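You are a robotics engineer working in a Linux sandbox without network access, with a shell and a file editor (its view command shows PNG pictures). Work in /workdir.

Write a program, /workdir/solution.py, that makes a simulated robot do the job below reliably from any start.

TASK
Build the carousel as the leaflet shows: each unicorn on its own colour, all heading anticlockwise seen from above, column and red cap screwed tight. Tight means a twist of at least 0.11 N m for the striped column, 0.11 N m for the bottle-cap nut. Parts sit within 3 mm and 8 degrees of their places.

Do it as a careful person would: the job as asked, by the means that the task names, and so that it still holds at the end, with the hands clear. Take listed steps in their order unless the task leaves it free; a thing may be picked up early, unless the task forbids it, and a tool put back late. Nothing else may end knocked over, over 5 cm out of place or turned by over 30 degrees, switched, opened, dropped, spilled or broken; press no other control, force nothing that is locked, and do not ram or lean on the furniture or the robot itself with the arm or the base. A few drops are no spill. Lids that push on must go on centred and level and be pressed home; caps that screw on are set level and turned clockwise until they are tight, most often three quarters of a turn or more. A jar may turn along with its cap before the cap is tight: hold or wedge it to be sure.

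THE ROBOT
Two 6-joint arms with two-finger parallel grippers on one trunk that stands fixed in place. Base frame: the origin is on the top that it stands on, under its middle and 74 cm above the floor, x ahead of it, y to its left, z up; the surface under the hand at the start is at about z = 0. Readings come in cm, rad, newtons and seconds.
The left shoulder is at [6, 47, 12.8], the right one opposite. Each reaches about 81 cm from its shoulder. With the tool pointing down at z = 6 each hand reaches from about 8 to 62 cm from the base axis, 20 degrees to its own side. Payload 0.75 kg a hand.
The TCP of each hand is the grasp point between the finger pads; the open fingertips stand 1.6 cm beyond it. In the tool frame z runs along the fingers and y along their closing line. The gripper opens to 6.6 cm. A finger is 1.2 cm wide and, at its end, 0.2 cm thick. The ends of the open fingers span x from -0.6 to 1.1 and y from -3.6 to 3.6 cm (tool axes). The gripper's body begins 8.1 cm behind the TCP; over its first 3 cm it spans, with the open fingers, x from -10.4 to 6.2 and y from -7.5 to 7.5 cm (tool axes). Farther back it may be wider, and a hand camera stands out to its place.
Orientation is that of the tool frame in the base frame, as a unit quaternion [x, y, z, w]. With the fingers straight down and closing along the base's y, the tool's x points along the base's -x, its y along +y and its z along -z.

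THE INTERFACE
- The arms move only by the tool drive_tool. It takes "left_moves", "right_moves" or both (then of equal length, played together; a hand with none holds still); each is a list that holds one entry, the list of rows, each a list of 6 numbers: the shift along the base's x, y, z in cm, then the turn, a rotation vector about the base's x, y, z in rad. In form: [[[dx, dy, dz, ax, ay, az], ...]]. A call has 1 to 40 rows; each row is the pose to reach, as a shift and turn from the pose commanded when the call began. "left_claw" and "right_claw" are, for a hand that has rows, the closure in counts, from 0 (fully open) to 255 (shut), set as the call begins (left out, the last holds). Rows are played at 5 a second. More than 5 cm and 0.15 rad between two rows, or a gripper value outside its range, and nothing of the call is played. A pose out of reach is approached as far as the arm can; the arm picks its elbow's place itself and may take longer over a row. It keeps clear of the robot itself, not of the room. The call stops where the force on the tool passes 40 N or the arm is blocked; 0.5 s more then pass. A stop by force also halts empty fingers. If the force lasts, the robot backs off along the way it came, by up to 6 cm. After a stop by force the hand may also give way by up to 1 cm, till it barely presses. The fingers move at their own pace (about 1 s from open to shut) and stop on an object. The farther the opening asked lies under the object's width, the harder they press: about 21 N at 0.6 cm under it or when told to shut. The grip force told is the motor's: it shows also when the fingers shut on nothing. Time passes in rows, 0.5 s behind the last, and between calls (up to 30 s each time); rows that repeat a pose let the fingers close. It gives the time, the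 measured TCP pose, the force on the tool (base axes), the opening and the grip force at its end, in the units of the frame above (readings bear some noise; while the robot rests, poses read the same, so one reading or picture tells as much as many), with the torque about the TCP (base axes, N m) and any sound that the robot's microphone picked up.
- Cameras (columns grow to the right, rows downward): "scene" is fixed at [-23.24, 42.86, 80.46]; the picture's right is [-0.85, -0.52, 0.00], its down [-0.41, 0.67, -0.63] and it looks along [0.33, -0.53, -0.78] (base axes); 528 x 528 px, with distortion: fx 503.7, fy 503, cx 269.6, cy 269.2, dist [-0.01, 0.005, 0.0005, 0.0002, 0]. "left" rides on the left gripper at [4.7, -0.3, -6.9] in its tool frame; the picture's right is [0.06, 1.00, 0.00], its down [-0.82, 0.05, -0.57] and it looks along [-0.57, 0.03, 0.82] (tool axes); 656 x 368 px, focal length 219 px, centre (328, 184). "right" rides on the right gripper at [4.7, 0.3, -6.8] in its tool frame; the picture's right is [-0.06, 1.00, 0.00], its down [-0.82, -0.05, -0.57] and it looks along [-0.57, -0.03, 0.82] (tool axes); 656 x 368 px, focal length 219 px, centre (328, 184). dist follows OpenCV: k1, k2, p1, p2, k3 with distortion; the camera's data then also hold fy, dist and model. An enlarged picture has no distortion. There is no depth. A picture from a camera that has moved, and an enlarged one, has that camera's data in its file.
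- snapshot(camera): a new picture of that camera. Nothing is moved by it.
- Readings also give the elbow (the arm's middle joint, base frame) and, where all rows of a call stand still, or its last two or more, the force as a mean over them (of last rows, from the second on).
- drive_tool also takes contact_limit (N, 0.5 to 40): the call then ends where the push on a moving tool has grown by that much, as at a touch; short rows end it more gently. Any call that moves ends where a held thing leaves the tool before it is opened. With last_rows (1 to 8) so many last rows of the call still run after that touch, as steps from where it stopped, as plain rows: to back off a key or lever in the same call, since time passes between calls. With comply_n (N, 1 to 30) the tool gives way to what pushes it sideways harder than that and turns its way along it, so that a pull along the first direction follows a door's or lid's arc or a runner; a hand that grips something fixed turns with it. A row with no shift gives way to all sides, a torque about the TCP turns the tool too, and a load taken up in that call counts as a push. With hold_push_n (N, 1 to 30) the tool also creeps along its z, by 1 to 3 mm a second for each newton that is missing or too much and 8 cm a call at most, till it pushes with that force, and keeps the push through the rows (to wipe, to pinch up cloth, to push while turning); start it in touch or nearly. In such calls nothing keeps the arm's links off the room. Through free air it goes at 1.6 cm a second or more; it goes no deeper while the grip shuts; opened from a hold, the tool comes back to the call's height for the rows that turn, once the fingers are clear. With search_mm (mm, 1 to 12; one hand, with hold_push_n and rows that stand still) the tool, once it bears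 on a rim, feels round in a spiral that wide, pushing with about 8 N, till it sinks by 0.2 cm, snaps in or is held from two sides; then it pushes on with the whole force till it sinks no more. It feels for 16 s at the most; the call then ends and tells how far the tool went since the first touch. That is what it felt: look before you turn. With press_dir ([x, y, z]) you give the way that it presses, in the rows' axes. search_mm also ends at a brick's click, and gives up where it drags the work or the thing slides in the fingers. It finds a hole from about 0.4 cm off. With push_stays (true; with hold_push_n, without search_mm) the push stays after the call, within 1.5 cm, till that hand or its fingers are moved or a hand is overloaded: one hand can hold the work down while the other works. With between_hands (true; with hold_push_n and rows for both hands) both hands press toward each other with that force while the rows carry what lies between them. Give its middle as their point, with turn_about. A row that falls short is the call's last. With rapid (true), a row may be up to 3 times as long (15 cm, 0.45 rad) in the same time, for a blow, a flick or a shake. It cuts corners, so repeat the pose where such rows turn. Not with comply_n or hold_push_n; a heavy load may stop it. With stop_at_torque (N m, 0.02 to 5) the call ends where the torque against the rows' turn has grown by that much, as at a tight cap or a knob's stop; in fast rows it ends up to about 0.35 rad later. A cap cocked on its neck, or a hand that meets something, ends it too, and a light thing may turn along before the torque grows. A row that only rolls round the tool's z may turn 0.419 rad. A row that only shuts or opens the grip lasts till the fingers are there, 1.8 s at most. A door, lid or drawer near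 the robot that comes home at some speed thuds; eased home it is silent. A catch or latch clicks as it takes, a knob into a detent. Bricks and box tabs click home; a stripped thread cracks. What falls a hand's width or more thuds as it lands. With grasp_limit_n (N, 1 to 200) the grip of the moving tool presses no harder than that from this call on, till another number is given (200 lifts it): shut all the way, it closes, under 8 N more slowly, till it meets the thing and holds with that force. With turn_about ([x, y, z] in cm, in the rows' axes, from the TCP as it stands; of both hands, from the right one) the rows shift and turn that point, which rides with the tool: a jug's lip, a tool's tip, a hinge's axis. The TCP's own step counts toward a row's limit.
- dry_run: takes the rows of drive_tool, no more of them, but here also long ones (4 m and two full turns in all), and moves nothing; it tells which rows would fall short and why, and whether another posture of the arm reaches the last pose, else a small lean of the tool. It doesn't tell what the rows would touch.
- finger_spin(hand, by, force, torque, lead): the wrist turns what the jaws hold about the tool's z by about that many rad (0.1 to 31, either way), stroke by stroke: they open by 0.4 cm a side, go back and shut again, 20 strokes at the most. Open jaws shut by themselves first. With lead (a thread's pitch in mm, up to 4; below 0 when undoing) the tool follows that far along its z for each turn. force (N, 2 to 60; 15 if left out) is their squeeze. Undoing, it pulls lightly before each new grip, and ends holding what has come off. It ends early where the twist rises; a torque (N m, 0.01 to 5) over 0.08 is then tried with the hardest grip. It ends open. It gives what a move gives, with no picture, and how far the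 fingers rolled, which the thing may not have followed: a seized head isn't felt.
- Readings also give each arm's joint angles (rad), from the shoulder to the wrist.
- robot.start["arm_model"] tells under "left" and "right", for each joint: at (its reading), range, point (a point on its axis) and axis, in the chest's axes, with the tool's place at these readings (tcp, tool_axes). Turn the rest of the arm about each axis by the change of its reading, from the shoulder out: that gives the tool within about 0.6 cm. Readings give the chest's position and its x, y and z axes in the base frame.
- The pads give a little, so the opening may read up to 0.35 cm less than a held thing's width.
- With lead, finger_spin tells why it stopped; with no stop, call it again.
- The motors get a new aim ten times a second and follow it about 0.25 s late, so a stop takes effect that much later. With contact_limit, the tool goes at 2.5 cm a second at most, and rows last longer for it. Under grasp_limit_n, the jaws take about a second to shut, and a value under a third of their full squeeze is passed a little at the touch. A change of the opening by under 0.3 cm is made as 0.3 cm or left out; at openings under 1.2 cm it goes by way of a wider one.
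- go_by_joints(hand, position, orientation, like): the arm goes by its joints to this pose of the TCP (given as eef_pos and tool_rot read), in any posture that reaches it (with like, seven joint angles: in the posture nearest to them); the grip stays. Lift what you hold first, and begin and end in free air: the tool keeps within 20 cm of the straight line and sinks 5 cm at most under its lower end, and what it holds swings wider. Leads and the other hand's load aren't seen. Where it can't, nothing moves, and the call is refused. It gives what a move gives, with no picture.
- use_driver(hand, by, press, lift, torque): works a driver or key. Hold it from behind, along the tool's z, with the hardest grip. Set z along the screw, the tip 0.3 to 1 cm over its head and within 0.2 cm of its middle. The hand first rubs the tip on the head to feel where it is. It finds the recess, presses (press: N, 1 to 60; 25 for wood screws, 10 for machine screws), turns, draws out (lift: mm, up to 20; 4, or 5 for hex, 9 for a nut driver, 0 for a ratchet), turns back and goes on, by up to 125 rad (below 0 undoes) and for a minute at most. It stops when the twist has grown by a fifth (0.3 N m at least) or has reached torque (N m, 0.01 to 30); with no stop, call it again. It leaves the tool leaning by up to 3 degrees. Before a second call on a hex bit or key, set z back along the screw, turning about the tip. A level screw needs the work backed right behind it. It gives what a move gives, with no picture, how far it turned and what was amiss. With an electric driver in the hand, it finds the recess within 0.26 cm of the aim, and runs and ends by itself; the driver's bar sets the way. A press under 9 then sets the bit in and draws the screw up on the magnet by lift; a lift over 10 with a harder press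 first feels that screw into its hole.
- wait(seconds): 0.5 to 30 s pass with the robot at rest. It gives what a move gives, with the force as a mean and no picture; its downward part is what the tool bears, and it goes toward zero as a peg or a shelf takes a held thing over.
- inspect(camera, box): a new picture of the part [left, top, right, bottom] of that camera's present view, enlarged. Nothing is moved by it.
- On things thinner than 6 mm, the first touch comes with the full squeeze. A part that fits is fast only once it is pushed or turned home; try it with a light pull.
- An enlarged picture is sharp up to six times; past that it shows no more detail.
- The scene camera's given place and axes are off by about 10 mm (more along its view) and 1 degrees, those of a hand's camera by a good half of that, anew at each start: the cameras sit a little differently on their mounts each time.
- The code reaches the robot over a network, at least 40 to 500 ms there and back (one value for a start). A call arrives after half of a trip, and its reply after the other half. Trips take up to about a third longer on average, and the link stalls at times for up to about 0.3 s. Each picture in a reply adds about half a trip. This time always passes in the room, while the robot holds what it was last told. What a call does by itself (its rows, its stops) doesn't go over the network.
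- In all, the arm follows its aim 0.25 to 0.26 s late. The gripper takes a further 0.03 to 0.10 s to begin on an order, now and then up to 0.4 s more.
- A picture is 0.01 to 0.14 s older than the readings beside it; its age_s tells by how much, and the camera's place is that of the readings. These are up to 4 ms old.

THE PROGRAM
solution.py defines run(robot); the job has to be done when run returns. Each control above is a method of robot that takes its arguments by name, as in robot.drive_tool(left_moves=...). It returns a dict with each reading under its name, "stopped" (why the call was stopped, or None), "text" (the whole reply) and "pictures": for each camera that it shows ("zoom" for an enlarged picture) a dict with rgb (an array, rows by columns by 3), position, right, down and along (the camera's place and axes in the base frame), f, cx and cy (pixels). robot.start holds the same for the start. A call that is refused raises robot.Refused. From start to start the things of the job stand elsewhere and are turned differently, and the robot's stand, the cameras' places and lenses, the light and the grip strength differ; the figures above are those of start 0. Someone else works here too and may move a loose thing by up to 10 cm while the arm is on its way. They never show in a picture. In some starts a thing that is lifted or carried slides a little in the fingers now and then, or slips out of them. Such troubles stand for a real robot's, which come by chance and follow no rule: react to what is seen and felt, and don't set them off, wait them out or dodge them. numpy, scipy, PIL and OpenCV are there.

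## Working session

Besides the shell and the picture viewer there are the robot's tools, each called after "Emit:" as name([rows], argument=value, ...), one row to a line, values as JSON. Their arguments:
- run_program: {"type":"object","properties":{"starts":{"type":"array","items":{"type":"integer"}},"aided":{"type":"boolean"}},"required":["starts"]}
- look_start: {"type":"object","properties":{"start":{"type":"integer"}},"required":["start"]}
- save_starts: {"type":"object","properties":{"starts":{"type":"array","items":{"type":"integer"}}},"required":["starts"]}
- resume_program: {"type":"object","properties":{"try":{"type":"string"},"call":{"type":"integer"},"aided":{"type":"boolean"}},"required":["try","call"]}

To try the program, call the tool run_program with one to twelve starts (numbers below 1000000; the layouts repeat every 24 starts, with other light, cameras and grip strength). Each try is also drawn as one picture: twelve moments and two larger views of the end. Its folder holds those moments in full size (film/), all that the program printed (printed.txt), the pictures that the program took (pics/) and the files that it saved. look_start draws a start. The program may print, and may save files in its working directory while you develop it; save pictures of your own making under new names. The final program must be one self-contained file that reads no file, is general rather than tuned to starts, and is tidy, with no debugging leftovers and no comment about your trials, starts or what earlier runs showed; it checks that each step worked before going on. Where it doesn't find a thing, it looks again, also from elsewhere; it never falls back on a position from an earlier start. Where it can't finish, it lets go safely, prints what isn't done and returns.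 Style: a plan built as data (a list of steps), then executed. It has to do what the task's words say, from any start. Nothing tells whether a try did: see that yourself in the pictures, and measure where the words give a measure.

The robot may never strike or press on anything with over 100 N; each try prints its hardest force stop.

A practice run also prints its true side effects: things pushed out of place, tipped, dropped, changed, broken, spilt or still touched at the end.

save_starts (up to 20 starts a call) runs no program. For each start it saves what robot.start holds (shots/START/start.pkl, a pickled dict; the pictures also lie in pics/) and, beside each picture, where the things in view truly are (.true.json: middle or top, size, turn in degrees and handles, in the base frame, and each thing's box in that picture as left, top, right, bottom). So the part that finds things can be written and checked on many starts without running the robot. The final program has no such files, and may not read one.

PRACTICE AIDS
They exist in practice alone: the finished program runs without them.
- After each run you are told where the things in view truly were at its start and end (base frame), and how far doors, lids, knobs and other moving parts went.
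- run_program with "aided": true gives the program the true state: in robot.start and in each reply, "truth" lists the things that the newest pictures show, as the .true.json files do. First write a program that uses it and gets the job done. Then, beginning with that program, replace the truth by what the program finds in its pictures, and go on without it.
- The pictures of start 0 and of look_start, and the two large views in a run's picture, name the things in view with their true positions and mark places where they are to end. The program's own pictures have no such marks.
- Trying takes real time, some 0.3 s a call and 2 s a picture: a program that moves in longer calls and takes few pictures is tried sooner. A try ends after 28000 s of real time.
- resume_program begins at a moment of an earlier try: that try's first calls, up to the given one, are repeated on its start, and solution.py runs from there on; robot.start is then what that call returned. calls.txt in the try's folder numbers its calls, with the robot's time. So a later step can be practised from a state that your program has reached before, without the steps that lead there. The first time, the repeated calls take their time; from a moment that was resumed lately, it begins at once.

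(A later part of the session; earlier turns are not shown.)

```bash
cd /workdir/s; cat d_arm.py
```

```text
# ---------------------------------------------------------------- the arms

JOINTS = [0, 1, 3, 4, 5, 6]
OPEN = 6.6
ROLL = 2.8  # how far the wrist turns either way
STIFFNESS = 20000  # of the big joints, in N cm for each radian
LEAD = .125 / (2 * np.pi)  # the threads' way for each radian


def finger_outline(opening):
    """The edges of both fingers that the hand's camera sees, in the tool frame."""
    edges = []
    for sign in (-1, 1):
        near, far, root, back, heel = (np.array([x, sign * (y + opening / 2), z]) for x, y, z in (
            (.99, -.005, 1.61), (.031, -.018, 1.594), (-1.549, .426, -2.7), (.989, .193, 1.61), (1.557, 1.432, -1.2)))
        edges += [line(.9 * near + .1 * far, .1 * near + .9 * far, 14, (0, -sign, 0), 'black', 'lit', darker=1),
                  line(.97 * far + .03 * root, root, 40, (0, -sign, 0), 'black', 'lit', darker=1),
                  line(.97 * back + .03 * heel, heel, 40, (1, 0, 0), 'black', 'lit', darker=1)]
    return edges


def cover_fingers(view, opening):
    """Masks the fingers in a view from their own hand, given in the tool frame."""
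    corners = np.array([(.99, 0, 1.61), (.03, 0, 1.59), (-2.7, .75, -5.8), (-2.7, 20, -5.8), (1.8, 40, -2.3),
                        (1.8, 1.9, -2.3), (.99, .19, 1.61)]) + [0, opening / 2, 0]
    for sign in (-1, 1):
        uv = np.round(view.project(corners * [1, sign, 1])).clip(-30000, 30000).astype(np.int32)
        cv2.fillPoly(view.covered, [uv], 1)
        cv2.polylines(view.covered, [uv], True, 1, 5)


# The hand's convex pieces, each between two rectangles (x, x, y, y, z): finger, its root, rail, camera, motor, wrist.
HAND = np.array([((0, 1, 0, .2, TIP), (-2.7, 2.8, 0, 3.2, -6)), ((-2.7, 2.8, 0, 3.2, -6), (-2.7, 2.8, 0, 3.2, -8)),
                 ((-2.7, 2.7, -7.5, 7.5, -8.1), (-3.5, 3.5, -7.5, 7.5, -12)),
                 ((3.2, 6.2, -2.2, 2.2, -6.5), (3.2, 6.5, -2.2, 2.2, -11)),
                 ((-10.4, -3.5, -2.5, 2.5, -9), (-10.4, -3.5, -2.5, 2.5, -15)),
                 ((-3.5, 3.5, -3.5, 3.5, -12), (-3.5, 3.5, -3.5, 3.5, -23))])


def hand_pieces(opening):
    """Points that fill each piece of the hand."""
    pieces = [np.array([(x, y, z) for x0, x1, y0, y1, z in np.linspace(*piece, 4)
                        for x in (x0, (x0 + x1) / 2, x1) for y in (y0, (y0 + y1) / 2, y1)]) for piece in HAND]
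    return [(piece + [0, opening / 2, 0]) * [1, sign, 1] for piece in pieces[:2] for sign in (-1, 1)] + pieces[2:]


def hand_distance(X, opening):
    """How far points, given in the tool frame, lie from the hand."""
    x, y, z = X[:, 0], np.abs(X[:, 1]) - opening / 2 * (np.arange(len(HAND)) < 2)[:, None], X[:, 2]
    front, back = HAND.transpose(1, 2, 0)[..., None]
    x0, x1, y0, y1, z0 = front + (back - front) * ramp(z, front[4], back[4])
    return np.sqrt(((x - x.clip(x0, x1)) ** 2 + (y - y.clip(y0, y1)) ** 2 + (z - z0) ** 2).min(0))


class Arm:
    """One arm with its camera. Its poses are the true ones, as far as the flaws of its joints are known."""

    def __init__(self, robot, readings, side):
        self.robot, self.readings, self.side = robot, readings, side
        model = robot.start['arm_model'][side]
        chest = pose(readings['chest position'], np.transpose(readings['chest axes']))
        self.zero, self.limits = np.array(model['at'])[JOINTS], np.array(model['range'])[JOINTS]
        self.limits[3:5] = [-1.9, 1.9], [.3, self.limits[4, 1]]
        self.pivots = moved(chest, model['point'])[JOINTS]
        self.axes = unit(np.array(model['axis'])[JOINTS] @ chest[:3, :3].T)
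        self.home = chest @ pose(model['tcp'], Rotation.from_matrix(np.transpose(model['tool_axes'])).as_matrix())
        self.shoulder = self.pivots[1]
        self.flaws = np.zeros(12)  # each joint's offset, then its sag under load
        self.lens = View(robot.start['pictures'][side]).moved(inv(self.chain(self.q)[0]))  # in the tool frame
        self.sign = np.sign(self.shoulder[1])
        self.clockwise = np.sign(self.axes[5] @ self.home[:3, 2])  # the sense of the last joint
        self.tint = np.ones(3, np.float32)  # the camera's colour cast
        self.aim, self.trim = self.q, np.zeros(6)  # the joints' command, and how far off it they were found to rest
        self.cleared = {}  # what the robot has told about poses near its shoulder
        self.load, self.grip = None, None  # the part in the hand, and its pose in the tool frame

    def reading(self, name):
        return np.array(self.readings[f'{self.side}_{name}'])

    def call(self, control, **arguments):
        try:
            reply = getattr(self.robot, control)(**arguments)
        except self.robot.Refused as refusal:
            raise Trouble(f'the {self.side} arm refused: {refusal}') from None
        self.readings.update({key: value for key, value in reply.items() if key != 'pictures'})
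        if self.load:
            self.load.T = self.tool @ self.grip
        return reply

    def chain(self, q):
        """The tool's pose and Jacobian of a flawless arm."""
        T, pivots, axes = np.eye(4), np.zeros((6, 3)), np.zeros((6, 3))
        for i in range(6):
            pivots[i], axes[i] = moved(T, self.pivots[i]), T[:3, :3] @ self.axes[i]
            R = cv2.Rodrigues(axes[i] * (q[i] - self.zero[i]))[0]
            T = pose(pivots[i] - R @ pivots[i], R) @ T
        T = T @ self.home
        return T, np.r_[np.cross(axes, T[:3, 3] - pivots).T, axes.T]

    def bend(self, q):
        """By how much the joints stand off their readings."""
        T, J = self.chain(q)
        load = J.T @ np.r_[-UP, np.cross(T[:3, :3] @ [-1, 0, -12], -UP)] / 40
        return self.flaws[:6] + self.flaws[6:] * load

    def tool_at(self, q):
        return self.chain(q + self.bend(q))[0]

    @property
    def q(self):
        q = self.reading('joint angles')[JOINTS]
        T, J = self.chain(q)
        return q + np.linalg.lstsq(J[:3], self.reading('eef_pos') - T[:3, 3], rcond=.05)[0]

    @property
    def tool(self):
        return self.tool_at(self.q)

    @property
    def opening(self):
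        return float(self.reading('opening'))

    def holds(self, part):
        return max(.35 * part.width, part.width - .45) < self.opening < part.width + .25

    def solve(self, T, near=None):
        """The joint readings that put the tool at T, or None if it is out of reach."""
        wrist = moved(T, [0, 0, -norm(self.home[:3, 3] - self.pivots[4])]) - self.shoulder
        if norm(wrist) > norm(self.pivots[2] - self.shoulder) + norm(self.pivots[4] - self.pivots[2]) - .4:
            return None
        if near is None:
            was = self.pivots[4] - self.shoulder
            swing = wrap(np.arctan2(wrist[1], wrist[0]) - np.arctan2(was[1], was[0])) * self.axes[0, 2]
            q = np.array([self.zero[0] + swing, norm(wrist) / 30 - 1.5, 3.6 - norm(wrist) / 22, 0, 1.5, 0])
            q[5] = rotvec(inv(self.chain(q)[0]) @ T)[2] * self.clockwise
        else:
            q = near + self.bend(near)
        weights = np.repeat([1, 20], 3)
        for _ in range(40):
            there, J = self.chain(q)
            miss, J = gap_to(there, T) * weights, J * weights[:, None]
            if norm(miss) < .003:
                q = q - self.bend(q - self.bend(q))
                q = wrap(q) if near is None else q
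                within, spare = q.clip(self.limits[:, 0] + .03, self.limits[:, 1] - .03), 0 if near is None else .06
                return within if (np.abs(within - q) <= [0, 0, 0, 0, 0, spare]).all() else None
            step = np.linalg.solve(J.T @ J + .3 * np.eye(6), J.T @ miss)
            q += step * min(1, .4 / np.abs(step).max())
        return None

    def ease(self, q):
        """A mark for a posture: 0 for a comfortable one, less for one that is stretched or twisted."""
        return -float(3 * ramp(q[2], .7, .2) + ramp(abs(q[3]), .5, 1.8) + 2 * ramp(q[4], .7, .3) + ramp(q[4], 1.9, 2.2)
                      + ramp(abs(q[5]), .5, 3) + ramp(abs(q[5]), 2.8, 3))

    def clears_itself(self, T):
        """Whether the hand gets down to T without meeting the robot's own body."""
        key, q = T.round(1).tobytes(), self.solve(T)
        if key not in self.cleared and q[2] > 2.2:
            poses = [self.chain(p)[0] for p in np.linspace(self.aim, self.solve(raised(T, 7), q), 12)]
            rows = [gap_to(poses[0], there).tolist() for there in poses[1:] + [raised(self.chain(q)[0], -.7)]]
            self.cleared[key] = f'{len(rows)} (' not in self.call('dry_run', **{f'{self.side}_moves': [rows]})['text']
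        return self.cleared.get(key, True)

    def straight(self, q, T, pace=1.):
        """Joint readings along the straight way from q to T, or None."""
        start, path = self.tool_at(q), []
        gap = gap_to(start, T)
        n = int(max(norm(gap[:3]) / pace, norm(gap[3:]) / .1)) + 1
        for i in range(n):
            q = self.solve(between(start, T, (i + 1) / n), q)
            if q is None:
                return None
            path.append(q)
        return path

    def rows(self, a, b):
        """How many rows the way by the joints from a to b takes at full pace."""
        poses = [self.chain(q)[0] for q in np.linspace(a, b, 9)]
        gaps = np.array([gap_to(A, B) for A, B in zip(poses, poses[1:])])
        return int(8 * max(norm(gaps[:, :3]).max() / 3.5, norm(gaps[:, 3:]).max() / .115)) + 1

    def droop(self, q):
        """By how much the joints rest off their command, and the half width of their friction."""
        sag = np.array([0, .0155 + .016 * q[1], .0065, 0, 0, 0])
        return sag + self.trim, np.array([.003, .006 + .6 * sag[1], .007, .003, .005, .004])

    def anchor(self):
        """Gives the arm a known command that leaves it where it is."""
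        self.trim *= 0
        aim = self.q - self.droop(self.q)[0]
        T = self.chain(aim)[0]
        with suppress(Trouble):
            self.call('go_by_joints', hand=self.side, position=T[:3, 3].tolist(),
                      orientation=Rotation.from_matrix(T[:3, :3]).as_quat().tolist(),
                      like=self.reading('joint angles').tolist())
            self.aim = aim

    def steps(self, a, b):
        """The joint commands that lead from a to b in rows of a length that is allowed."""
        gap = gap_to(self.chain(a)[0], self.chain(b)[0])
        rows = abs(b[5] - a[5]) / .4 if (a[:5] == b[:5]).all() else max(norm(gap[:3]) / 4.7, norm(gap[3:]) / .145)
        return np.linspace(a, b, int(rows) + 2)[1:]

    def command(self, aims, opening=None, **options):
        """Plays a list of joint commands. Tells why it was stopped, if it was."""
        if opening is not None:
            options[f'{self.side}_claw'] = int(round(255 * (1 - min(opening, OPEN) / OPEN)))
        aims = [aim for a, b in zip([self.aim, *aims], aims) for aim in self.steps(a, b)]
        for first in range(0, len(aims), 24):
            start, batch = self.chain(self.aim)[0], aims[first:first + 24]
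            rows = [gap_to(start, self.chain(aim)[0]).tolist() for aim in batch]
            stopped = self.call('drive_tool', **{f'{self.side}_moves': [rows]}, **options)['stopped']
            self.aim = batch[-1]
            if stopped:
                self.aim = self.q
                self.anchor()
            if self.load and not self.holds(self.load):
                raise Trouble(f'the {self.load.name} slipped out of the {self.side} hand')
            if stopped:
                return stopped

    def play(self, path, **options):
        """Moves along a list of joint readings, with the joints' sag and friction made up for."""
        path = [self.q, *path, path[-1]]
        steps = np.diff(path[:-1], axis=0)
        aims = []
        for q, step in zip(path, [steps[0], *steps, steps[-1]]):
            sag, friction = self.droop(q)
            aims.append(q - sag + .9 * friction * np.clip(step / (.2 * np.abs(step[:5]).max() + .0003), -1, 1))
        return self.command(aims + [path[-1] - sag], **options)

    def way_to(self, *poses, pace=1.):
        path = [self.q]
        for T in poses:
            leg = self.straight(path[-1], T, pace)
            if leg is None:
                raise Trouble(f'the {self.side} hand cannot reach that far')
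            path += leg
        return path[1:]

    def slide(self, T, pace=1., **options):
        return self.play(self.way_to(T, pace=pace), **options)

    def settle(self, T, within=.12, rise=1.):
        """Comes down to T through free air, again and again until it rests near enough."""
        path = self.way_to(T)
        for _ in range(5):
            if self.play(path):
                raise Trouble(f'the {self.side} hand met something')
            self.trim = np.clip(self.trim + .7 * (self.q - path[-1]), -.02, .02)
            miss = norm(gap_to(self.tool, T) * [1, 1, .5, 5, 5, 2])
            if miss < within:
                return
            if miss > .8:
                self.anchor()
            top = self.straight(path[-1], raised(T, rise), 2) or path
            aside = np.maximum(.012 - np.abs(top[-1] - path[-1]), 0) * np.sign(self.q - path[-1])
            path = [path[-1] + share * (top[-1] - path[-1] + aside) for share in (.5, 1, .75, .5, .25, 0)]
        if norm(gap_to(self.tool, T)[:3]) > .7:
            raise Trouble(f'the {self.side} hand does not get to its place')

    def set_opening(self, opening):
        if abs(opening - self.opening) > .1:
            self.command([self.aim] * (5 if abs(opening - self.opening) > 2.5 else 3), opening)

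    def wind_back(self):
        """Turns the last joint alone anticlockwise, as far as it goes."""
        self.command([np.r_[self.aim[:5], -self.clockwise * ROLL]])

    def circling(self, axis, turns, push):
        """Leans down with push (N), and gives the commands that then turn the hand clockwise about an upright axis."""
        path, start = [self.q], self.tool
        for turn in turns:
            path.append(self.solve(pose(axis - turn * LEAD * UP, -turn * UP) @ pose(-axis) @ start, path[-1]))
            if path[-1] is None:
                raise Trouble(f'the {self.side} hand cannot turn that far')
        self.trim *= 0
        aims = np.array(path) - self.droop(path[0])[0] - push * self.chain(path[0])[1][2] / STIFFNESS
        self.command(list(np.linspace(self.aim, aims[0], 4)[1:]))
        return list(aims[2:])

    def relax(self):
        self.command([self.q - self.droop(self.q)[0]] * 2)

    def spin(self, axis, push):
        """Turns as far as the wrist goes. Tells whether the twist rose before that."""
        angle = max(ROLL - self.clockwise * self.q[5], .1)
        aims = self.circling(axis, np.linspace(0, angle, int(angle / .14) + 2), push)
        stopped = self.command(aims, stop_at_torque=.1)
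        self.relax()
        return bool(stopped)

    def wring(self, axis, push, wanted):
        """Turns on in small steps until the wrist bears the twist wanted. Gives the most that it bore twice running."""
        twists = [0]
        for aim in self.circling(axis, np.arange(0, 1.2, .05), push):
            self.command([aim] * 2)
            twists.append(-self.reading('wrist_torque') @ self.tool[:3, 2])
            if min(twists[-2:]) > wanted:
                break
        self.relax()
        return np.minimum(twists[1:], twists[:-1]).max()

    def aimed(self, point, yaw, elevation, distance, off=20):
        """The tool pose from which the camera looks down at a point, off degrees beside the fingers' direction."""
        T, slope = hand_pose((0, 0, 0), yaw, 90 - elevation - off), np.radians(elevation)
        eye = point - distance * (bearing(yaw) * np.cos(slope) - UP * np.sin(slope))
        return shifted(T, eye - moved(T, self.lens.T[:3, 3]))

    def heading(self, point):
        """The yaw of the way from the shoulder to a point."""
        return np.degrees(np.arctan2(point[1] - self.shoulder[1], point[0] - self.shoulder[0]))

    def body(self):
        """Points on the hand and the forearm."""
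        tool = self.tool
        forearm = np.linspace(moved(tool, [0, 0, -20]), self.reading('elbow'), 10)
        return np.concatenate([moved(tool, piece) for piece in hand_pieces(self.opening)]
                              + [forearm + 3 * way for way in np.r_[np.eye(3), -np.eye(3)]])

    def picture(self, box=None):
        """A picture whose camera pose is given in the tool frame, as mounted by design."""
        if box is None:
            view = View(self.call('snapshot', camera=self.side)['pictures'][self.side])
        else:
            view = View(self.call('inspect', camera=self.side, box=[int(round(b)) for b in box])['pictures']['zoom'])
        return view.moved(inv(self.chain(self.q)[0]))

    def find_mount(self):
        """Works out from the fingers' outlines how the camera really sits on the hand."""
        self.set_opening(OPEN)
        self.lens = self.picture()
        middle = self.lens.project([0, 0, 0])
        shots = [(self.lens, self.opening)]
        for opening in (4.5, 2.5):
            self.set_opening(opening)
            shots.append((self.picture(np.r_[middle - [131, 74], middle + [131, 74]]), self.opening))
        across, along = np.linspace(-1.4, 1.4, 5), np.linspace(-2.4, 2.4, 7)
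        guesses = [pose(self.lens.T[:3, :3] @ (x, y, z)) for x in across for y in across for z in along]
        fits = [Fit([self.lens], lambda eye: finger_outline(shots[0][1]), guess, (.5, .01)) for guess in guesses]
        best = max(fits, key=lambda fit: fit.merit)
        if best.share < .6:
            raise Trouble(f'the {self.side} camera does not make out the fingers')
        x = np.r_[best.T[:3, 3], rotvec(best.T)]
        for reach in (4, 2):
            finds = [find_edges(view, finger_outline(opening), pose(x[:3], x[3:]), reach)[0] for view, opening in shots]

            def misses(x):
                return np.concatenate([x / np.repeat([.6, .01], 3)] + [
                    ((uv - view.project(moved(pose(x[:3], x[3:]), X))) * normal).sum(1) / .4
                    for (view, _), (X, uv, normal, _) in zip(shots, finds)])
            x = least_squares(misses, x, loss='soft_l1').x
        self.lens = self.lens.moved(inv(pose(x[:3], x[3:])))
        cover_fingers(self.lens, OPEN)
        return best.share

    def look(self, at=None):
        """A view in the base frame with the fingers masked, enlarged to the points given."""
        tool, box = self.tool, None
        if at is not None:
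            size = np.array(self.lens.covered.shape[::-1])
            uv = self.lens.project(moved(inv(tool), at)).clip(0, size)
            span = np.maximum(uv.max(0) - uv.min(0), size / 5)
            span = size * (span / size).max()
            corner = ((uv.max(0) + uv.min(0) - span) / 2).clip(0, size - span)
            box = np.r_[corner, corner + span] if span[0] < .9 * size[0] else None
        view = self.picture(box)
        view.T, view.image = self.lens.T, view.image / self.tint
        cover_fingers(view, self.opening)
        view.arm, view.q = self, self.q
        return view.moved(tool)
```

```bash
cd /workdir/s; cat f_job.py
```

```text
# ---------------------------------------------------------------- taking and placing

TIGHT = .11  # N m
PUSH = 15  # N; the hand leans down while it screws, so that the base does not turn along


class Job(Cell):
    """The moves that build the carousel."""

    def __init__(self, robot):
        super().__init__(robot)
        self.part, self.origin = None, None  # the part at hand, and where it was taken from
        self.watcher = None  # the arm that watches it
        self.misses = []  # the parts and tool poses with which taking has just failed

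    def seat(self, part):
        """Where the part belongs."""
        if part in self.unicorns:
            return self.deck.T @ self.deck.slot(part.colour)
        return self.base.T @ pose(part.level * UP)

    def entry(self, part):
        """How far above its seat the part begins to engage."""
        if part in self.unicorns:
            return SLOT_TOP - .4
        return (7.6 if part.level < 7.6 else self.column.level + 12.4) - part.level

    def height(self, part):
        """How far the part is above its seat."""
        return part.place[2] - self.seat(part)[2, 3]

    def stoop(self, part):
        """How far a unicorn leans forward in its slot, at the tip of its horn."""
        return part.size * rotvec(inv(self.seat(part)) @ part.T)[1]

    def marks(self, part):
        """The parts of the carousel by which the seat of this one is found."""
        if part in self.unicorns:
            return [self.deck]
        return {self.column: [self.base, self.deck], self.canopy: [self.deck, self.column],
                self.cap: [self.canopy, self.column]}.get(part, [self.base])

    # ------------------------------------------------------------ choosing

    def settings(self, arm, part, grip):
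        """The part's poses at its seat that the hand can serve with this grip, best first, each after its mark."""
        room, seat, choices = self.gauge(arm, part.width + 1.2, [part], False), self.seat(part), []
        for T in [seat] if part.flat else [seat @ yawed(yaw) for yaw in range(0, 360, 15)]:
            tool = T @ inv(grip)
            q = arm.solve(raised(tool, self.entry(part) + 1.5))
            if q is not None and arm.solve(tool, q) is not None and room(tool) > .2:
                choices.append((arm.ease(q) + min(room(tool), 2), T))
        return sorted(choices, key=lambda choice: -choice[0])

    def missed(self, T):
        """How often taking a part has just failed at about this tool pose."""
        return sum(norm(gap_to(T, miss) / np.repeat([3, .4], 3)) < 1 for _, miss in self.misses)

    def choose_grasp(self, arm, part):
        """The best tool pose for taking the part, in the part's frame, after a mark for how good it is."""
        room, choices, setting = self.gauge(arm, part.width + 1.6, [part], False), [], {}
        for grasp in part.grasps():
            T = part.T @ grasp
            gap = min(room(T), room(raised(T, 3)))
            q = arm.solve(T) if gap > .15 else None
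            if q is not None and arm.solve(raised(T, 7), q) is not None:
                kind = tuple(np.round((grasp[:3, :3] if part.flat else grasp[2, :3]).ravel(), 2))
                if kind not in setting:
                    setting[kind] = max([mark for mark, _ in self.settings(arm, part, inv(grasp))], default=-20)
                mark = 2 * min(gap, 1.5) + arm.ease(q) + setting[kind] - (180 - tilt_of(T)) / 60 - self.missed(T)
                choices.append((mark, grasp))
        return next(((mark, grasp) for mark, grasp in sorted(choices, key=lambda choice: -choice[0])
                     if mark > -9 and arm.clears_itself(part.T @ grasp)), (-9, None))

    def choose(self, parts):
        """The mark, hand, part and grasp with which one of these parts is best brought to its seat."""
        choices = [(mark - 3 * ramp(norm(part.place - arm.shoulder), 35, 65), arm, part, grasp)
                   for arm in self.arms for part in parts if norm(part.place - arm.shoulder) < 70
                   for mark, grasp in [self.choose_grasp(arm, part)] if mark > -9]
        return max(choices, key=lambda choice: choice[0], default=(-9, None, None, None))

    # ------------------------------------------------------------ seeing closely

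    def refit(self, arm, part, reach=.7):
        """Looks at a part that should be near where it is believed to be."""
        view, outline = self.look(arm, part.frame(reach + .5)), self.outline([part], part.T)
        slack = .8 * reach, part.wobble if part in self.built else part.slack
        for ways in ((0 * UP, .6 * UP, -.6 * UP, *ring(4) * .8), ring(10) * 1.4):
            fit = best_fit([view], outline, [shifted(part.T, reach * way) for way in ways], slack, reach, .7)
            if fit.share > .25 + reach / 5 and fit.support > 12:
                part.T = part.upright(fit.T) if part.thread and part in self.built else fit.T
                return
        raise Trouble(f'the {part.name} is not where it was')

    def fit_load(self, arm, views):
        """Finds the load's pose in views that are given in the tool frame. It may have slipped between the pads.

        A flat one can be all but hidden in both views, and is then taken to sit as it did."""
        part, pad = arm.load, pose((.35, 0, 1))
        part.T, grip = arm.tool @ arm.grip, part.squared(arm.grip) if part.flat else arm.grip
        starts = [pad @ pose(turn=(0, tip, 0)) @ inv(pad) @ grip for tip in np.radians([0, -8, 8, -18, 18, -30, 30])]
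        starts += [shifted(grip, way) for way in ((-.7, 0, 0), (.7, 0, 0), (0, 0, .7), (0, 0, -.7), (0, 0, 1.4))]
        starts[1:1] = [grip @ yawed(turn) for turn in (-7, 7, -15, 15, -25, 25) if part is self.deck]
        fit = best_fit(views, self.outline([part], part.T), starts, part.play, .6, .6)
        if fit.share > .35:
            arm.grip = fit.T
        elif not part.flat:
            raise Trouble(f'the {part.name} is not in the hand as it should be')
        part.T = arm.tool @ arm.grip

    def check_load(self, arm):
        """Sees with the hand's own camera how a round load sits in the fingers."""
        if not arm.load.flat:
            self.fit_load(arm, [self.look(arm, arm.load.frame(1)).moved(inv(arm.tool))])

    def watch(self, arm, points, mark, across, elevations):
        """Puts a hand where its camera sees these points and the mark, if it can along the line across."""
        middle, choices, scene = points.mean(0), [], moved(mark.T, mark.skin)
        for yaw in arm.heading(middle) + np.arange(-105, 106, 15):
            for elevation in elevations:
                for distance in (19, 23, 27):
                    poses = [arm.aimed(middle, yaw, elevation, distance, off) for off in (15, 30, 42)]
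                    eye = moved(poses[0], arm.lens.T[:3, 3])
                    hidden = np.any([part.hides(moved(inv(part.T), points), moved(inv(part.T), eye), .12)
                                     for part in self.known()], axis=0).mean()
                    merit = (min(abs(bearing(yaw) @ across), .9) - 3 * hidden - distance / 50
                             - abs(elevation - elevations[0]) / 100)
                    choices += [(merit - k / 20 + arm.lens.sees(arm.lens.project(moved(inv(T), scene))).mean(), T)
                                for k, T in enumerate(poses)]
        for T in self.free(arm, (T for _, T in sorted(choices, key=lambda choice: -choice[0])), 3):
            return self.travel(arm, T, opening=OPEN)
        raise Trouble(f'the {arm.side} hand finds no place to watch from')

    def watch_load(self, arm, across):
        """Puts the other hand where it sees the place at which the load goes on."""
        part = arm.load
        below = np.outer([-5.5, -5] if part.broad else [-1.6, -1, -.5, 0], UP)
        self.watch(self.other(arm), moved(raised(self.seat(part), self.entry(part) + 1.5), below), self.marks(part)[0],
                   across, (22, 14, 30))

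    def register(self, view, parts, at):
        """The move that takes these parts of the carousel to where the view shows them, or None."""
        rock = .04 if parts == [self.deck] else .012
        slack = (.5, (rock, rock, .03 if self.deck in parts else .001))
        starts = [shifted(at, view.T[:3, :3] @ way) for way in (0 * UP, *ring(4) * .7)]
        starts += [self.deck.T @ yawed(turn) @ inv(self.deck.T) @ at for turn in (-7, 7, -14, 14) if self.deck in parts]
        fit = best_fit([view], self.outline(parts, at), starts, slack, .7, .66)
        return fit.T @ inv(at) if fit.share > .5 and fit.support > 20 else None

    def measure(self, arm):
        """Sees from two sides how the held part stands to its seat. A broad one blocks its own hand's view."""
        part, marks, watcher, views = arm.load, self.marks(arm.load), self.other(arm), []
        for n, seer in enumerate((watcher if part.broad else arm, watcher)):
            if n and part.broad:
                self.watch_load(arm, unit(np.cross(UP, part.place - moved(watcher.tool, watcher.lens.T[:3, 3]))))
            view = self.look(seer, np.r_[marks[0].frame(.3), part.frame(.5)])
            move = self.register(view, marks, raised(self.seat(part), self.entry(part)))
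            if move is None and seer is watcher:
                raise Trouble('the carousel is not where it was')
            if move is not None and seer is arm:
                self.put(self.base, move @ self.base.T)
                move = pose()
            if move is not None:
                views.append(view.moved(inv(move @ arm.tool)))
        self.fit_load(arm, views)

    def fit_seated(self, watcher, part, height):
        """Looks at a part that should sit that much above its seat. Gives the fit, and how far off that place it is."""
        marks = self.marks(part)
        points = [moved(each.T, each.skin[::len(each.skin) // 12]) for each in [part] + marks[:part is self.canopy]]
        self.watch(watcher, np.concatenate(points), marks[0], part.T[:3, 1], (25, 35, 15))
        view = self.look(watcher, np.r_[marks[0].frame(.5), part.frame(.5)])
        move = self.register(view, marks, part.T)
        if move is None:
            raise Trouble('the carousel is not where it was')
        self.put(self.base, move @ self.base.T)
        seat = part.T = raised(self.seat(part), height) @ yawed(0 if part.flat else yaw_of(inv(self.base.T) @ part.T))
        slack = (.07, .07, .5), (.05, .05, part.slack[2] / 5)
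        fit = best_fit([view], self.outline([part], seat), [raised(seat, z) for z in (0, .4, .9, 1.5)], slack, .4, .65)
        return fit, gap_to(seat, fit.T)

    def check_seat(self, watcher, part, height=0.):
        """Sees that a part that was let go sits at its seat, or that much above it. In doubt both hands have a look."""
        fits = []
        for arm in (watcher, self.other(watcher)):
            self.rest(self.other(arm))
            fit, miss = self.fit_seated(arm, part, height)
            if fit.share > .4 and abs(miss[2]) < .22 and norm(miss[3:5]) < .12:
                return
            fits.append(fit)
        fit = max(fits, key=lambda fit: fit.share)
        if fit.share > .4:
            part.T = fit.T
        if fit.share <= .4 or not part.thread:
            self.built.remove(part)
        raise Trouble(f'the {part.name} does not sit in its place')

    def leaning(self, parts):
        """Looks how these unicorns stand in their slots. Gives those that lean forward."""
        arm, middle, views = self.watcher, self.deck.place + 3 * UP, []
        self.rest(self.other(arm))
        ways = [(arm.heading(middle) + arm.sign * turn, 52, 24) for turn in (-35, 15)]
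        for view in self.views_of(arm, middle, 8.5, ways):
            move = self.register(view, [self.deck], self.deck.T)
            views += [] if move is None else [view.moved(inv(move))]
        for part in parts:
            seat = part.T = self.seat(part)
            starts = [seat @ pose(turn=(aside, forward, 0)) for forward in (0, .07) for aside in (0, -.08, .08)]
            fit = best_fit(views, self.outline([part], seat), starts, (.06, (.06, .06, .02)), .3, .85)
            part.T = fit.T if fit.share > .4 else seat
        return [part for part in parts if self.stoop(part) > .22]

    # ------------------------------------------------------------ moves

    def close(self, arm, part):
        """Shuts the fingers on the part."""
        arm.set_opening(0)
        if not arm.holds(part):
            raise Trouble(f'the fingers missed the {part.name}')
        arm.load, arm.grip, part.held = part, part.squared(inv(arm.tool) @ part.T), True
        part.T = arm.tool @ arm.grip

    def take(self, arm, part, grasp):
        """Brings the fingers round the part, looking at it on the way, and shuts them."""
        self.rest(self.other(arm))
        self.misses.append((part, part.T @ grasp))
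        was, top, room = part.place, part.clearance(grasp), self.gauge(arm, part.width + 1.6, [part], False)
        above = raised(part.T @ grasp, top + .5)
        lookouts = [raised(above @ pose((0, y, 0)), more) for more in (1.5, 4.5, 0) for y in part.asides]
        lookouts = (T for T in lookouts if all(room(between(T, above, share)) > .5 for share in np.arange(0, 1, .2)))
        self.travel(arm, next(self.free(arm, lookouts, 1), above), opening=OPEN)
        self.refit(arm, part)
        arm.set_opening(part.width + 1.6)
        arm.slide(raised(part.T @ grasp, top + .5), 1.5)
        arm.settle(raised(part.T @ grasp, 2), .25)
        self.refit(arm, part, .4)
        arm.settle(part.T @ grasp, .15)
        self.close(arm, part)
        self.misses.clear()
        for other in self.unicorns if part.flat and part not in self.built else ():  # their board may have slid
            if other is not part and other not in self.built:
                other.T = shifted(other.T, (part.place - was) * [.7, .7, 0])

    def pick(self, arm, part, grasp):
        """Takes the part and draws it straight up out of whatever it stands in."""
        self.take(arm, part, grasp)
        self.origin = part.T
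        arm.play(arm.way_to(raised(arm.tool, 2), pace=.5) + arm.way_to(raised(arm.tool, 5), pace=1.2)[2:])
        self.check_load(arm)

    def let_go(self, arm):
        part, arm.load = arm.load, None
        part.held = False
        arm.set_opening(part.width + 1.6)

    def release(self, arm):
        """Lets go and draws the fingers clear of the part."""
        above = moved(arm.load.T, arm.load.skin)[:, 2].max() - arm.tool[2, 3] + TIP
        self.let_go(arm)
        self.rise(arm, np.clip(above, 2.5, 3.5))

    def rise(self, arm, height):
        """Goes straight up, as far as the arm reaches."""
        paths = (arm.straight(arm.q, raised(arm.tool, share * height), 1.2) for share in (1, .6, .3))
        arm.play(next(filter(None, paths), [arm.q]))

    def bring(self, arm):
        """Carries the load over its seat, and the other hand to where it can watch. Gives the load's turn there."""
        part, watcher = arm.load, self.other(arm)
        self.rest(watcher)
        settings = self.settings(arm, part, arm.grip)
        if not settings:
            raise Trouble(f'the {arm.side} hand cannot bring the {part.name} to its place')
        turn, hover = inv(self.seat(part)) @ settings[0][1], raised(settings[0][1], self.entry(part) + 1.5)
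        self.travel(arm, hover @ inv(arm.grip))
        self.check_load(arm)
        arm.settle(raised(hover, -.5) @ inv(arm.grip), .4)
        self.watch_load(arm, bearing(watcher.heading(part.place) + 45) if part.broad else arm.tool[:3, 1])
        return turn

    def line_up(self, arm, turn):
        """Brings the load close and straight above its seat."""
        part = arm.load
        for _ in range(5):
            self.measure(arm)
            goal = raised(self.seat(part) @ turn, self.entry(part) + .6)
            miss = gap_to(part.T, goal)
            arm.settle(goal @ inv(arm.grip), .13)
            if norm(miss[:2]) < .3 and norm(miss[3:5]) < .035 and abs(miss[2]) < .6:
                return
        raise Trouble(f'the {part.name} cannot be lined up')

    def press_to(self, arm, seat, height, enough):
        """Tells whether the load has got down far enough, after a push to that height if it had not."""
        if self.height(arm.load) > enough - .15:
            arm.slide(raised(seat, height) @ inv(arm.grip), .4)
        return self.height(arm.load) < enough

    def gets_home(self, arm, seat):
        """Whether the load, once it has engaged, gets as far as it goes without being screwed."""
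        part, deck = arm.load, self.deck
        if not part.flat:
            return part.thread > 0 or self.press_to(arm, seat, -.1, .3) or self.press_to(arm, seat, -.4, .6)
        move = self.register(self.look(arm, deck.frame(.3)), [deck], deck.T)
        if move is not None:  # the deck rocks under the hand, and rights itself afterwards
            self.put(deck, shifted(deck.T, (moved(move, deck.place) - deck.place) * [1, 1, 0]) @ yawed(yaw_of(move)))
        return norm(gap_to(self.seat(part), part.T)[:2]) < .5 and self.height(part) < .8

    def insert(self, arm, turn):
        """Lowers the load onto its stud or into its slot. If it lands on the rim, it is lifted and lined up anew."""
        part = arm.load
        entry = self.entry(part)
        for _ in range(5):
            self.line_up(arm, turn)
            seat = self.seat(part) @ turn
            arm.play(arm.way_to(*(seat @ pose((0, y, entry + z)) @ inv(arm.grip) for y, z in part.feel), pace=.24))
            if self.press_to(arm, seat, entry + part.feel[-1][1] - .4, entry - part.bite) and self.gets_home(arm, seat):
                return
            arm.slide(raised(seat, entry + 1) @ inv(arm.grip), .5)
        raise Trouble(f'the {part.name} does not go on')

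    def deck_marks(self, waiting):
        """How well one of the waiting unicorns could be served, for each turn of the deck."""
        deck, marks = self.deck.T, {}
        for angle in range(-90, 91, 15):
            self.put(self.deck, deck @ yawed(angle))
            marks[angle] = self.choose(waiting)[0] - abs(angle) / 150
        self.put(self.deck, deck)
        return marks

    def best_turn(self, arm, hold, marks):
        """The best turn that a hand holding a unicorn at this tool pose can give the deck: mark, angle and path."""
        room, deck, best = self.gauge(arm, 2, self.built + self.unicorns, False), self.deck.T, (-99, 0, [])
        for way in (-1, 1):
            q, path = None, []
            for angle in way * np.arange(0, 95, 5):
                T = deck @ yawed(angle) @ inv(deck) @ hold
                q = arm.solve(T, q)
                if q is None or room(T) < min(.4, .6 * room(hold)) or arm.solve(raised(T, 4), q) is None:
                    break
                path.append(q)
                if angle in marks:
                    best = max(best, (marks[angle] + arm.ease(q) / 3, angle, list(path)), key=lambda choice: choice[0])
        return best

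    def turn_deck(self, arm, marks):
        """Turns the deck by the unicorn in the hand, so that the slot of one that is waiting gets easy to serve."""
        self.rest(self.other(arm))
        _, angle, path = self.best_turn(arm, raised(arm.tool, -.3 - self.height(arm.load)), marks)
        if angle:
            arm.play(path)
            self.put(self.deck, self.deck.T @ yawed(angle))

    def set_aside(self, waiting, least):
        """Sets a part aside, if that gets the mark for serving one of these above the least. Tells whether it did."""
        for other in self.known(*self.built, *self.unicorns, *self.fixtures, *waiting):
            was, other.T = other.T, None
            (mark, _, freed, _), other.T = self.choose(waiting), was
            _, arm, _, grasp = self.choose([other]) if mark > least else (0, None, None, None)
            if arm is not None:
                spots = [T @ yawed(yaw) for T in self.bare_spot(arm, other, freed) for yaw in range(0, 360, 45)]
                room = self.gauge(arm, other.width + 1.6, [other], False)
                for T in spots:
                    if room(T @ grasp) > 1.5 and arm.solve(T @ grasp) is not None:
                        self.pick(arm, other, grasp)
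                        self.origin = raised(T, -.1)
                        self.set_down(arm)
                        return True
        return False

    def bring_slot_round(self, waiting, least):
        """Turns the deck by a unicorn on it, if that gets the mark for serving a waiting one above the least."""
        marks = self.deck_marks(waiting)
        choices = [(self.best_turn(arm, T, marks)[0] - self.missed(T) - ramp(norm(T[:3, 3] - arm.shoulder), 40, 60),
                    arm, part, grasp)
                   for part in self.built if part.flat for arm in self.arms for grasp in part.grasps()
                   for T in [part.T @ grasp] if self.gauge(arm, 2, [part], False)(T) > .55]
        mark, arm, part, grasp = max(choices, key=lambda choice: choice[0], default=(-9, None, None, None))
        if mark > least:
            self.take(arm, part, grasp)
            self.turn_deck(arm, marks)
            self.release(arm)
            part.T = self.seat(part)
            self.rest(arm)
            self.locate(arm)

    def nudge(self, part, more):
        """Tips a unicorn back onto its foot by its horn, and that much more."""
        choices = [(arm.ease(q) + min(room(T), 1.5), arm, prod) for arm in self.arms
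                   for room in [self.gauge(arm, 0, [part], False)] for prod in part.prods() for T in [part.T @ prod]
                   for q in [arm.solve(raised(T, 4))] if q is not None and room(T) > .5]
        if not choices:
            raise Trouble(f'no hand can get at the {part.name}')
        _, arm, prod = max(choices, key=lambda choice: choice[0])
        before, beyond = shifted(prod, (.7, 0, 0)), shifted(prod, (-self.stoop(part) - more, 0, 0))
        self.rest(self.other(arm))
        self.travel(arm, raised(part.T @ before, 4), opening=0)
        self.refit(arm, part)
        arm.settle(part.T @ before, .25)
        arm.slide(part.T @ beyond, .15)
        arm.play(arm.way_to(part.T @ before, raised(part.T @ before, 3), pace=.5))
        arm.set_opening(OPEN)
        self.watcher = arm

    def regrip(self, arm, part):
        """Takes a part that sits on its thread anew, with the wrist turned back."""
        self.let_go(arm)
        arm.wind_back()
        part.T = pose(part.upright(part.T)[:3, 3])
        self.refit(arm, part, .8)
        arm.settle(part.T @ part.grasp(yaw_of(arm.tool @ hand_pose((0, 0, 0), 0))), .17)
        self.close(arm, part)
        T = part.T
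        self.put(self.base, yawed(yaw_of(self.base.T), part.place * [1, 1, 0]))
        part.T = T

    def take_to_screw(self, part):
        """Takes a part that sits on its thread from straight above, with the hand that reaches best."""
        choices = [(arm.ease(q * [1, 1, 1, 1, 1, 0]) - arm.clockwise * q[5] / 10, arm, grasp) for arm in self.arms
                   for grasp in map(part.grasp, range(0, 360, 10))
                   for q in [arm.solve(raised(part.T @ grasp, part.clearance(grasp) + .5))]
                   if q is not None and abs(q[5]) < ROLL]
        if not choices:
            raise Trouble(f'no hand can turn the {part.name}')
        _, arm, grasp = max(choices, key=lambda choice: choice[0])
        self.take(arm, part, grasp)
        return arm

    def set_down(self, arm):
        """Puts the load back where it was taken from."""
        part = arm.load
        self.travel(arm, raised(self.origin, 3) @ inv(arm.grip))
        arm.settle(raised(self.origin, 2) @ inv(arm.grip))
        arm.slide(self.origin @ inv(arm.grip), .3)
        self.release(arm)
        part.T = self.origin

    # ------------------------------------------------------------ steps

    def holder(self):
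        return next((arm for arm in self.arms if arm.load), None)

    def put_on(self, parts):
        """Takes the best placed of these parts to its seat, or goes on with that."""
        if self.part not in self.built:
            waiting, arm = [part for part in parts if part not in self.built], self.holder()
            if arm is None:
                choice = self.choose(waiting)
                if choice[0] < 0:
                    if not self.set_aside(waiting, choice[0] + 1.5) and waiting[0].flat:
                        self.bring_slot_round(waiting, choice[0] + 1.5)
                    choice = self.choose(waiting)
                _, arm, self.part, grasp = choice
                if arm is None:
                    self.part = waiting[0]
                    raise Trouble(f'no hand can get at the {self.part.name}')
                self.pick(arm, self.part, grasp)
            turn = self.bring(arm)
            self.insert(arm, turn)
            self.built.append(self.part)
            if len(waiting) > 1:
                self.turn_deck(arm, self.deck_marks([part for part in waiting if part is not self.part]))
                if self.height(self.part) > .9:
                    self.built.pop()
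                    raise Trouble(f'the {self.part.name} came out of its slot')
            if self.part is not self.column:
                self.release(arm)
                self.part.T = raised(self.seat(self.part) @ turn, self.part.thread)
                self.rest(arm)
            self.watcher = self.other(arm)
        if not self.holder():
            self.check_seat(self.watcher, self.part, self.part.thread)

    def screw(self, parts):
        """Screws a part down, stroke by stroke, and tightens it."""
        part = self.part = parts[0]
        if part not in self.built:
            self.put_on(parts)
        arm = self.holder() or self.take_to_screw(part)
        self.rest(self.other(arm))
        for stroke in range(16):
            push = PUSH + np.clip(2 * (stroke - 5), 0, 7)
            seated = arm.spin(part.place * [1, 1, 0], push)
            self.regrip(arm, part)
            if seated and arm.wring(part.place * [1, 1, 0], push, TIGHT + .09) > TIGHT + .07:
                self.release(arm)
                self.rest(arm)
                part.T = self.seat(part)
                self.locate(self.other(arm))
                return self.check_seat(self.other(arm), part)
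        raise Trouble(f'the {part.name} does not get tight')

    def straighten(self, parts):
        """Sets unicorns upright that lean forward in their slots, which takes their middles off their places."""
        leaning = self.leaning(parts)
        for more in (0, .15, .3):
            for part in leaning:
                with suppress(Trouble):
                    self.nudge(part, more)
            leaning = leaning and self.leaning(parts)
        for part in leaning:
            print(f'The {part.name} still leans in its slot.')

    def clear_up(self, _):
        for arm in self.arms:
            self.rest(arm)

    def get_clear(self):
        """Frees both hands and takes them to rest. A part that is carried stays in the hand."""
        for arm in self.arms:
            arm.anchor()
            if arm.load and (arm.load in self.built or not arm.holds(arm.load)):
                self.let_go(arm)
            elif not arm.load and arm.opening < 3.2:
                arm.set_opening(arm.opening + 1.6)
            if self.gauge(arm, arm.opening)(arm.tool) < 2.5:
                self.rise(arm, 6)
        for arm in sorted(self.arms, key=lambda arm: -arm.tool[2, 3] if not arm.load else 0):
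            self.rest(arm)

    def recover(self):
        """After a mishap: gets clear, and looks where the carousel and the parts at hand are now."""
        self.get_clear()
        if self.holder() and self.holder().load is not self.part:
            self.set_down(self.holder())
            self.get_clear()
        parts = [part for part in self.parts if part is self.part or part in dict(self.misses)]
        if parts:
            free = [arm for arm in self.arms if not arm.load]
            arm = min(free, key=lambda arm: norm(parts[0].place - arm.shoulder))
            self.locate(arm)
            for part in parts:
                if part.flat and part in self.built:
                    part.T = self.seat(part)
                elif part not in self.built and not part.held:
                    with suppress(Trouble):
                        self.find_again(arm, part)

    def give_up(self):
        """Lets go of everything without a drop."""
        try:
            self.get_clear()
            if self.holder():
                self.set_down(self.holder())
                self.get_clear()
        except Trouble as trouble:
            print(f'The hands could not be cleared: {trouble}.')
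```

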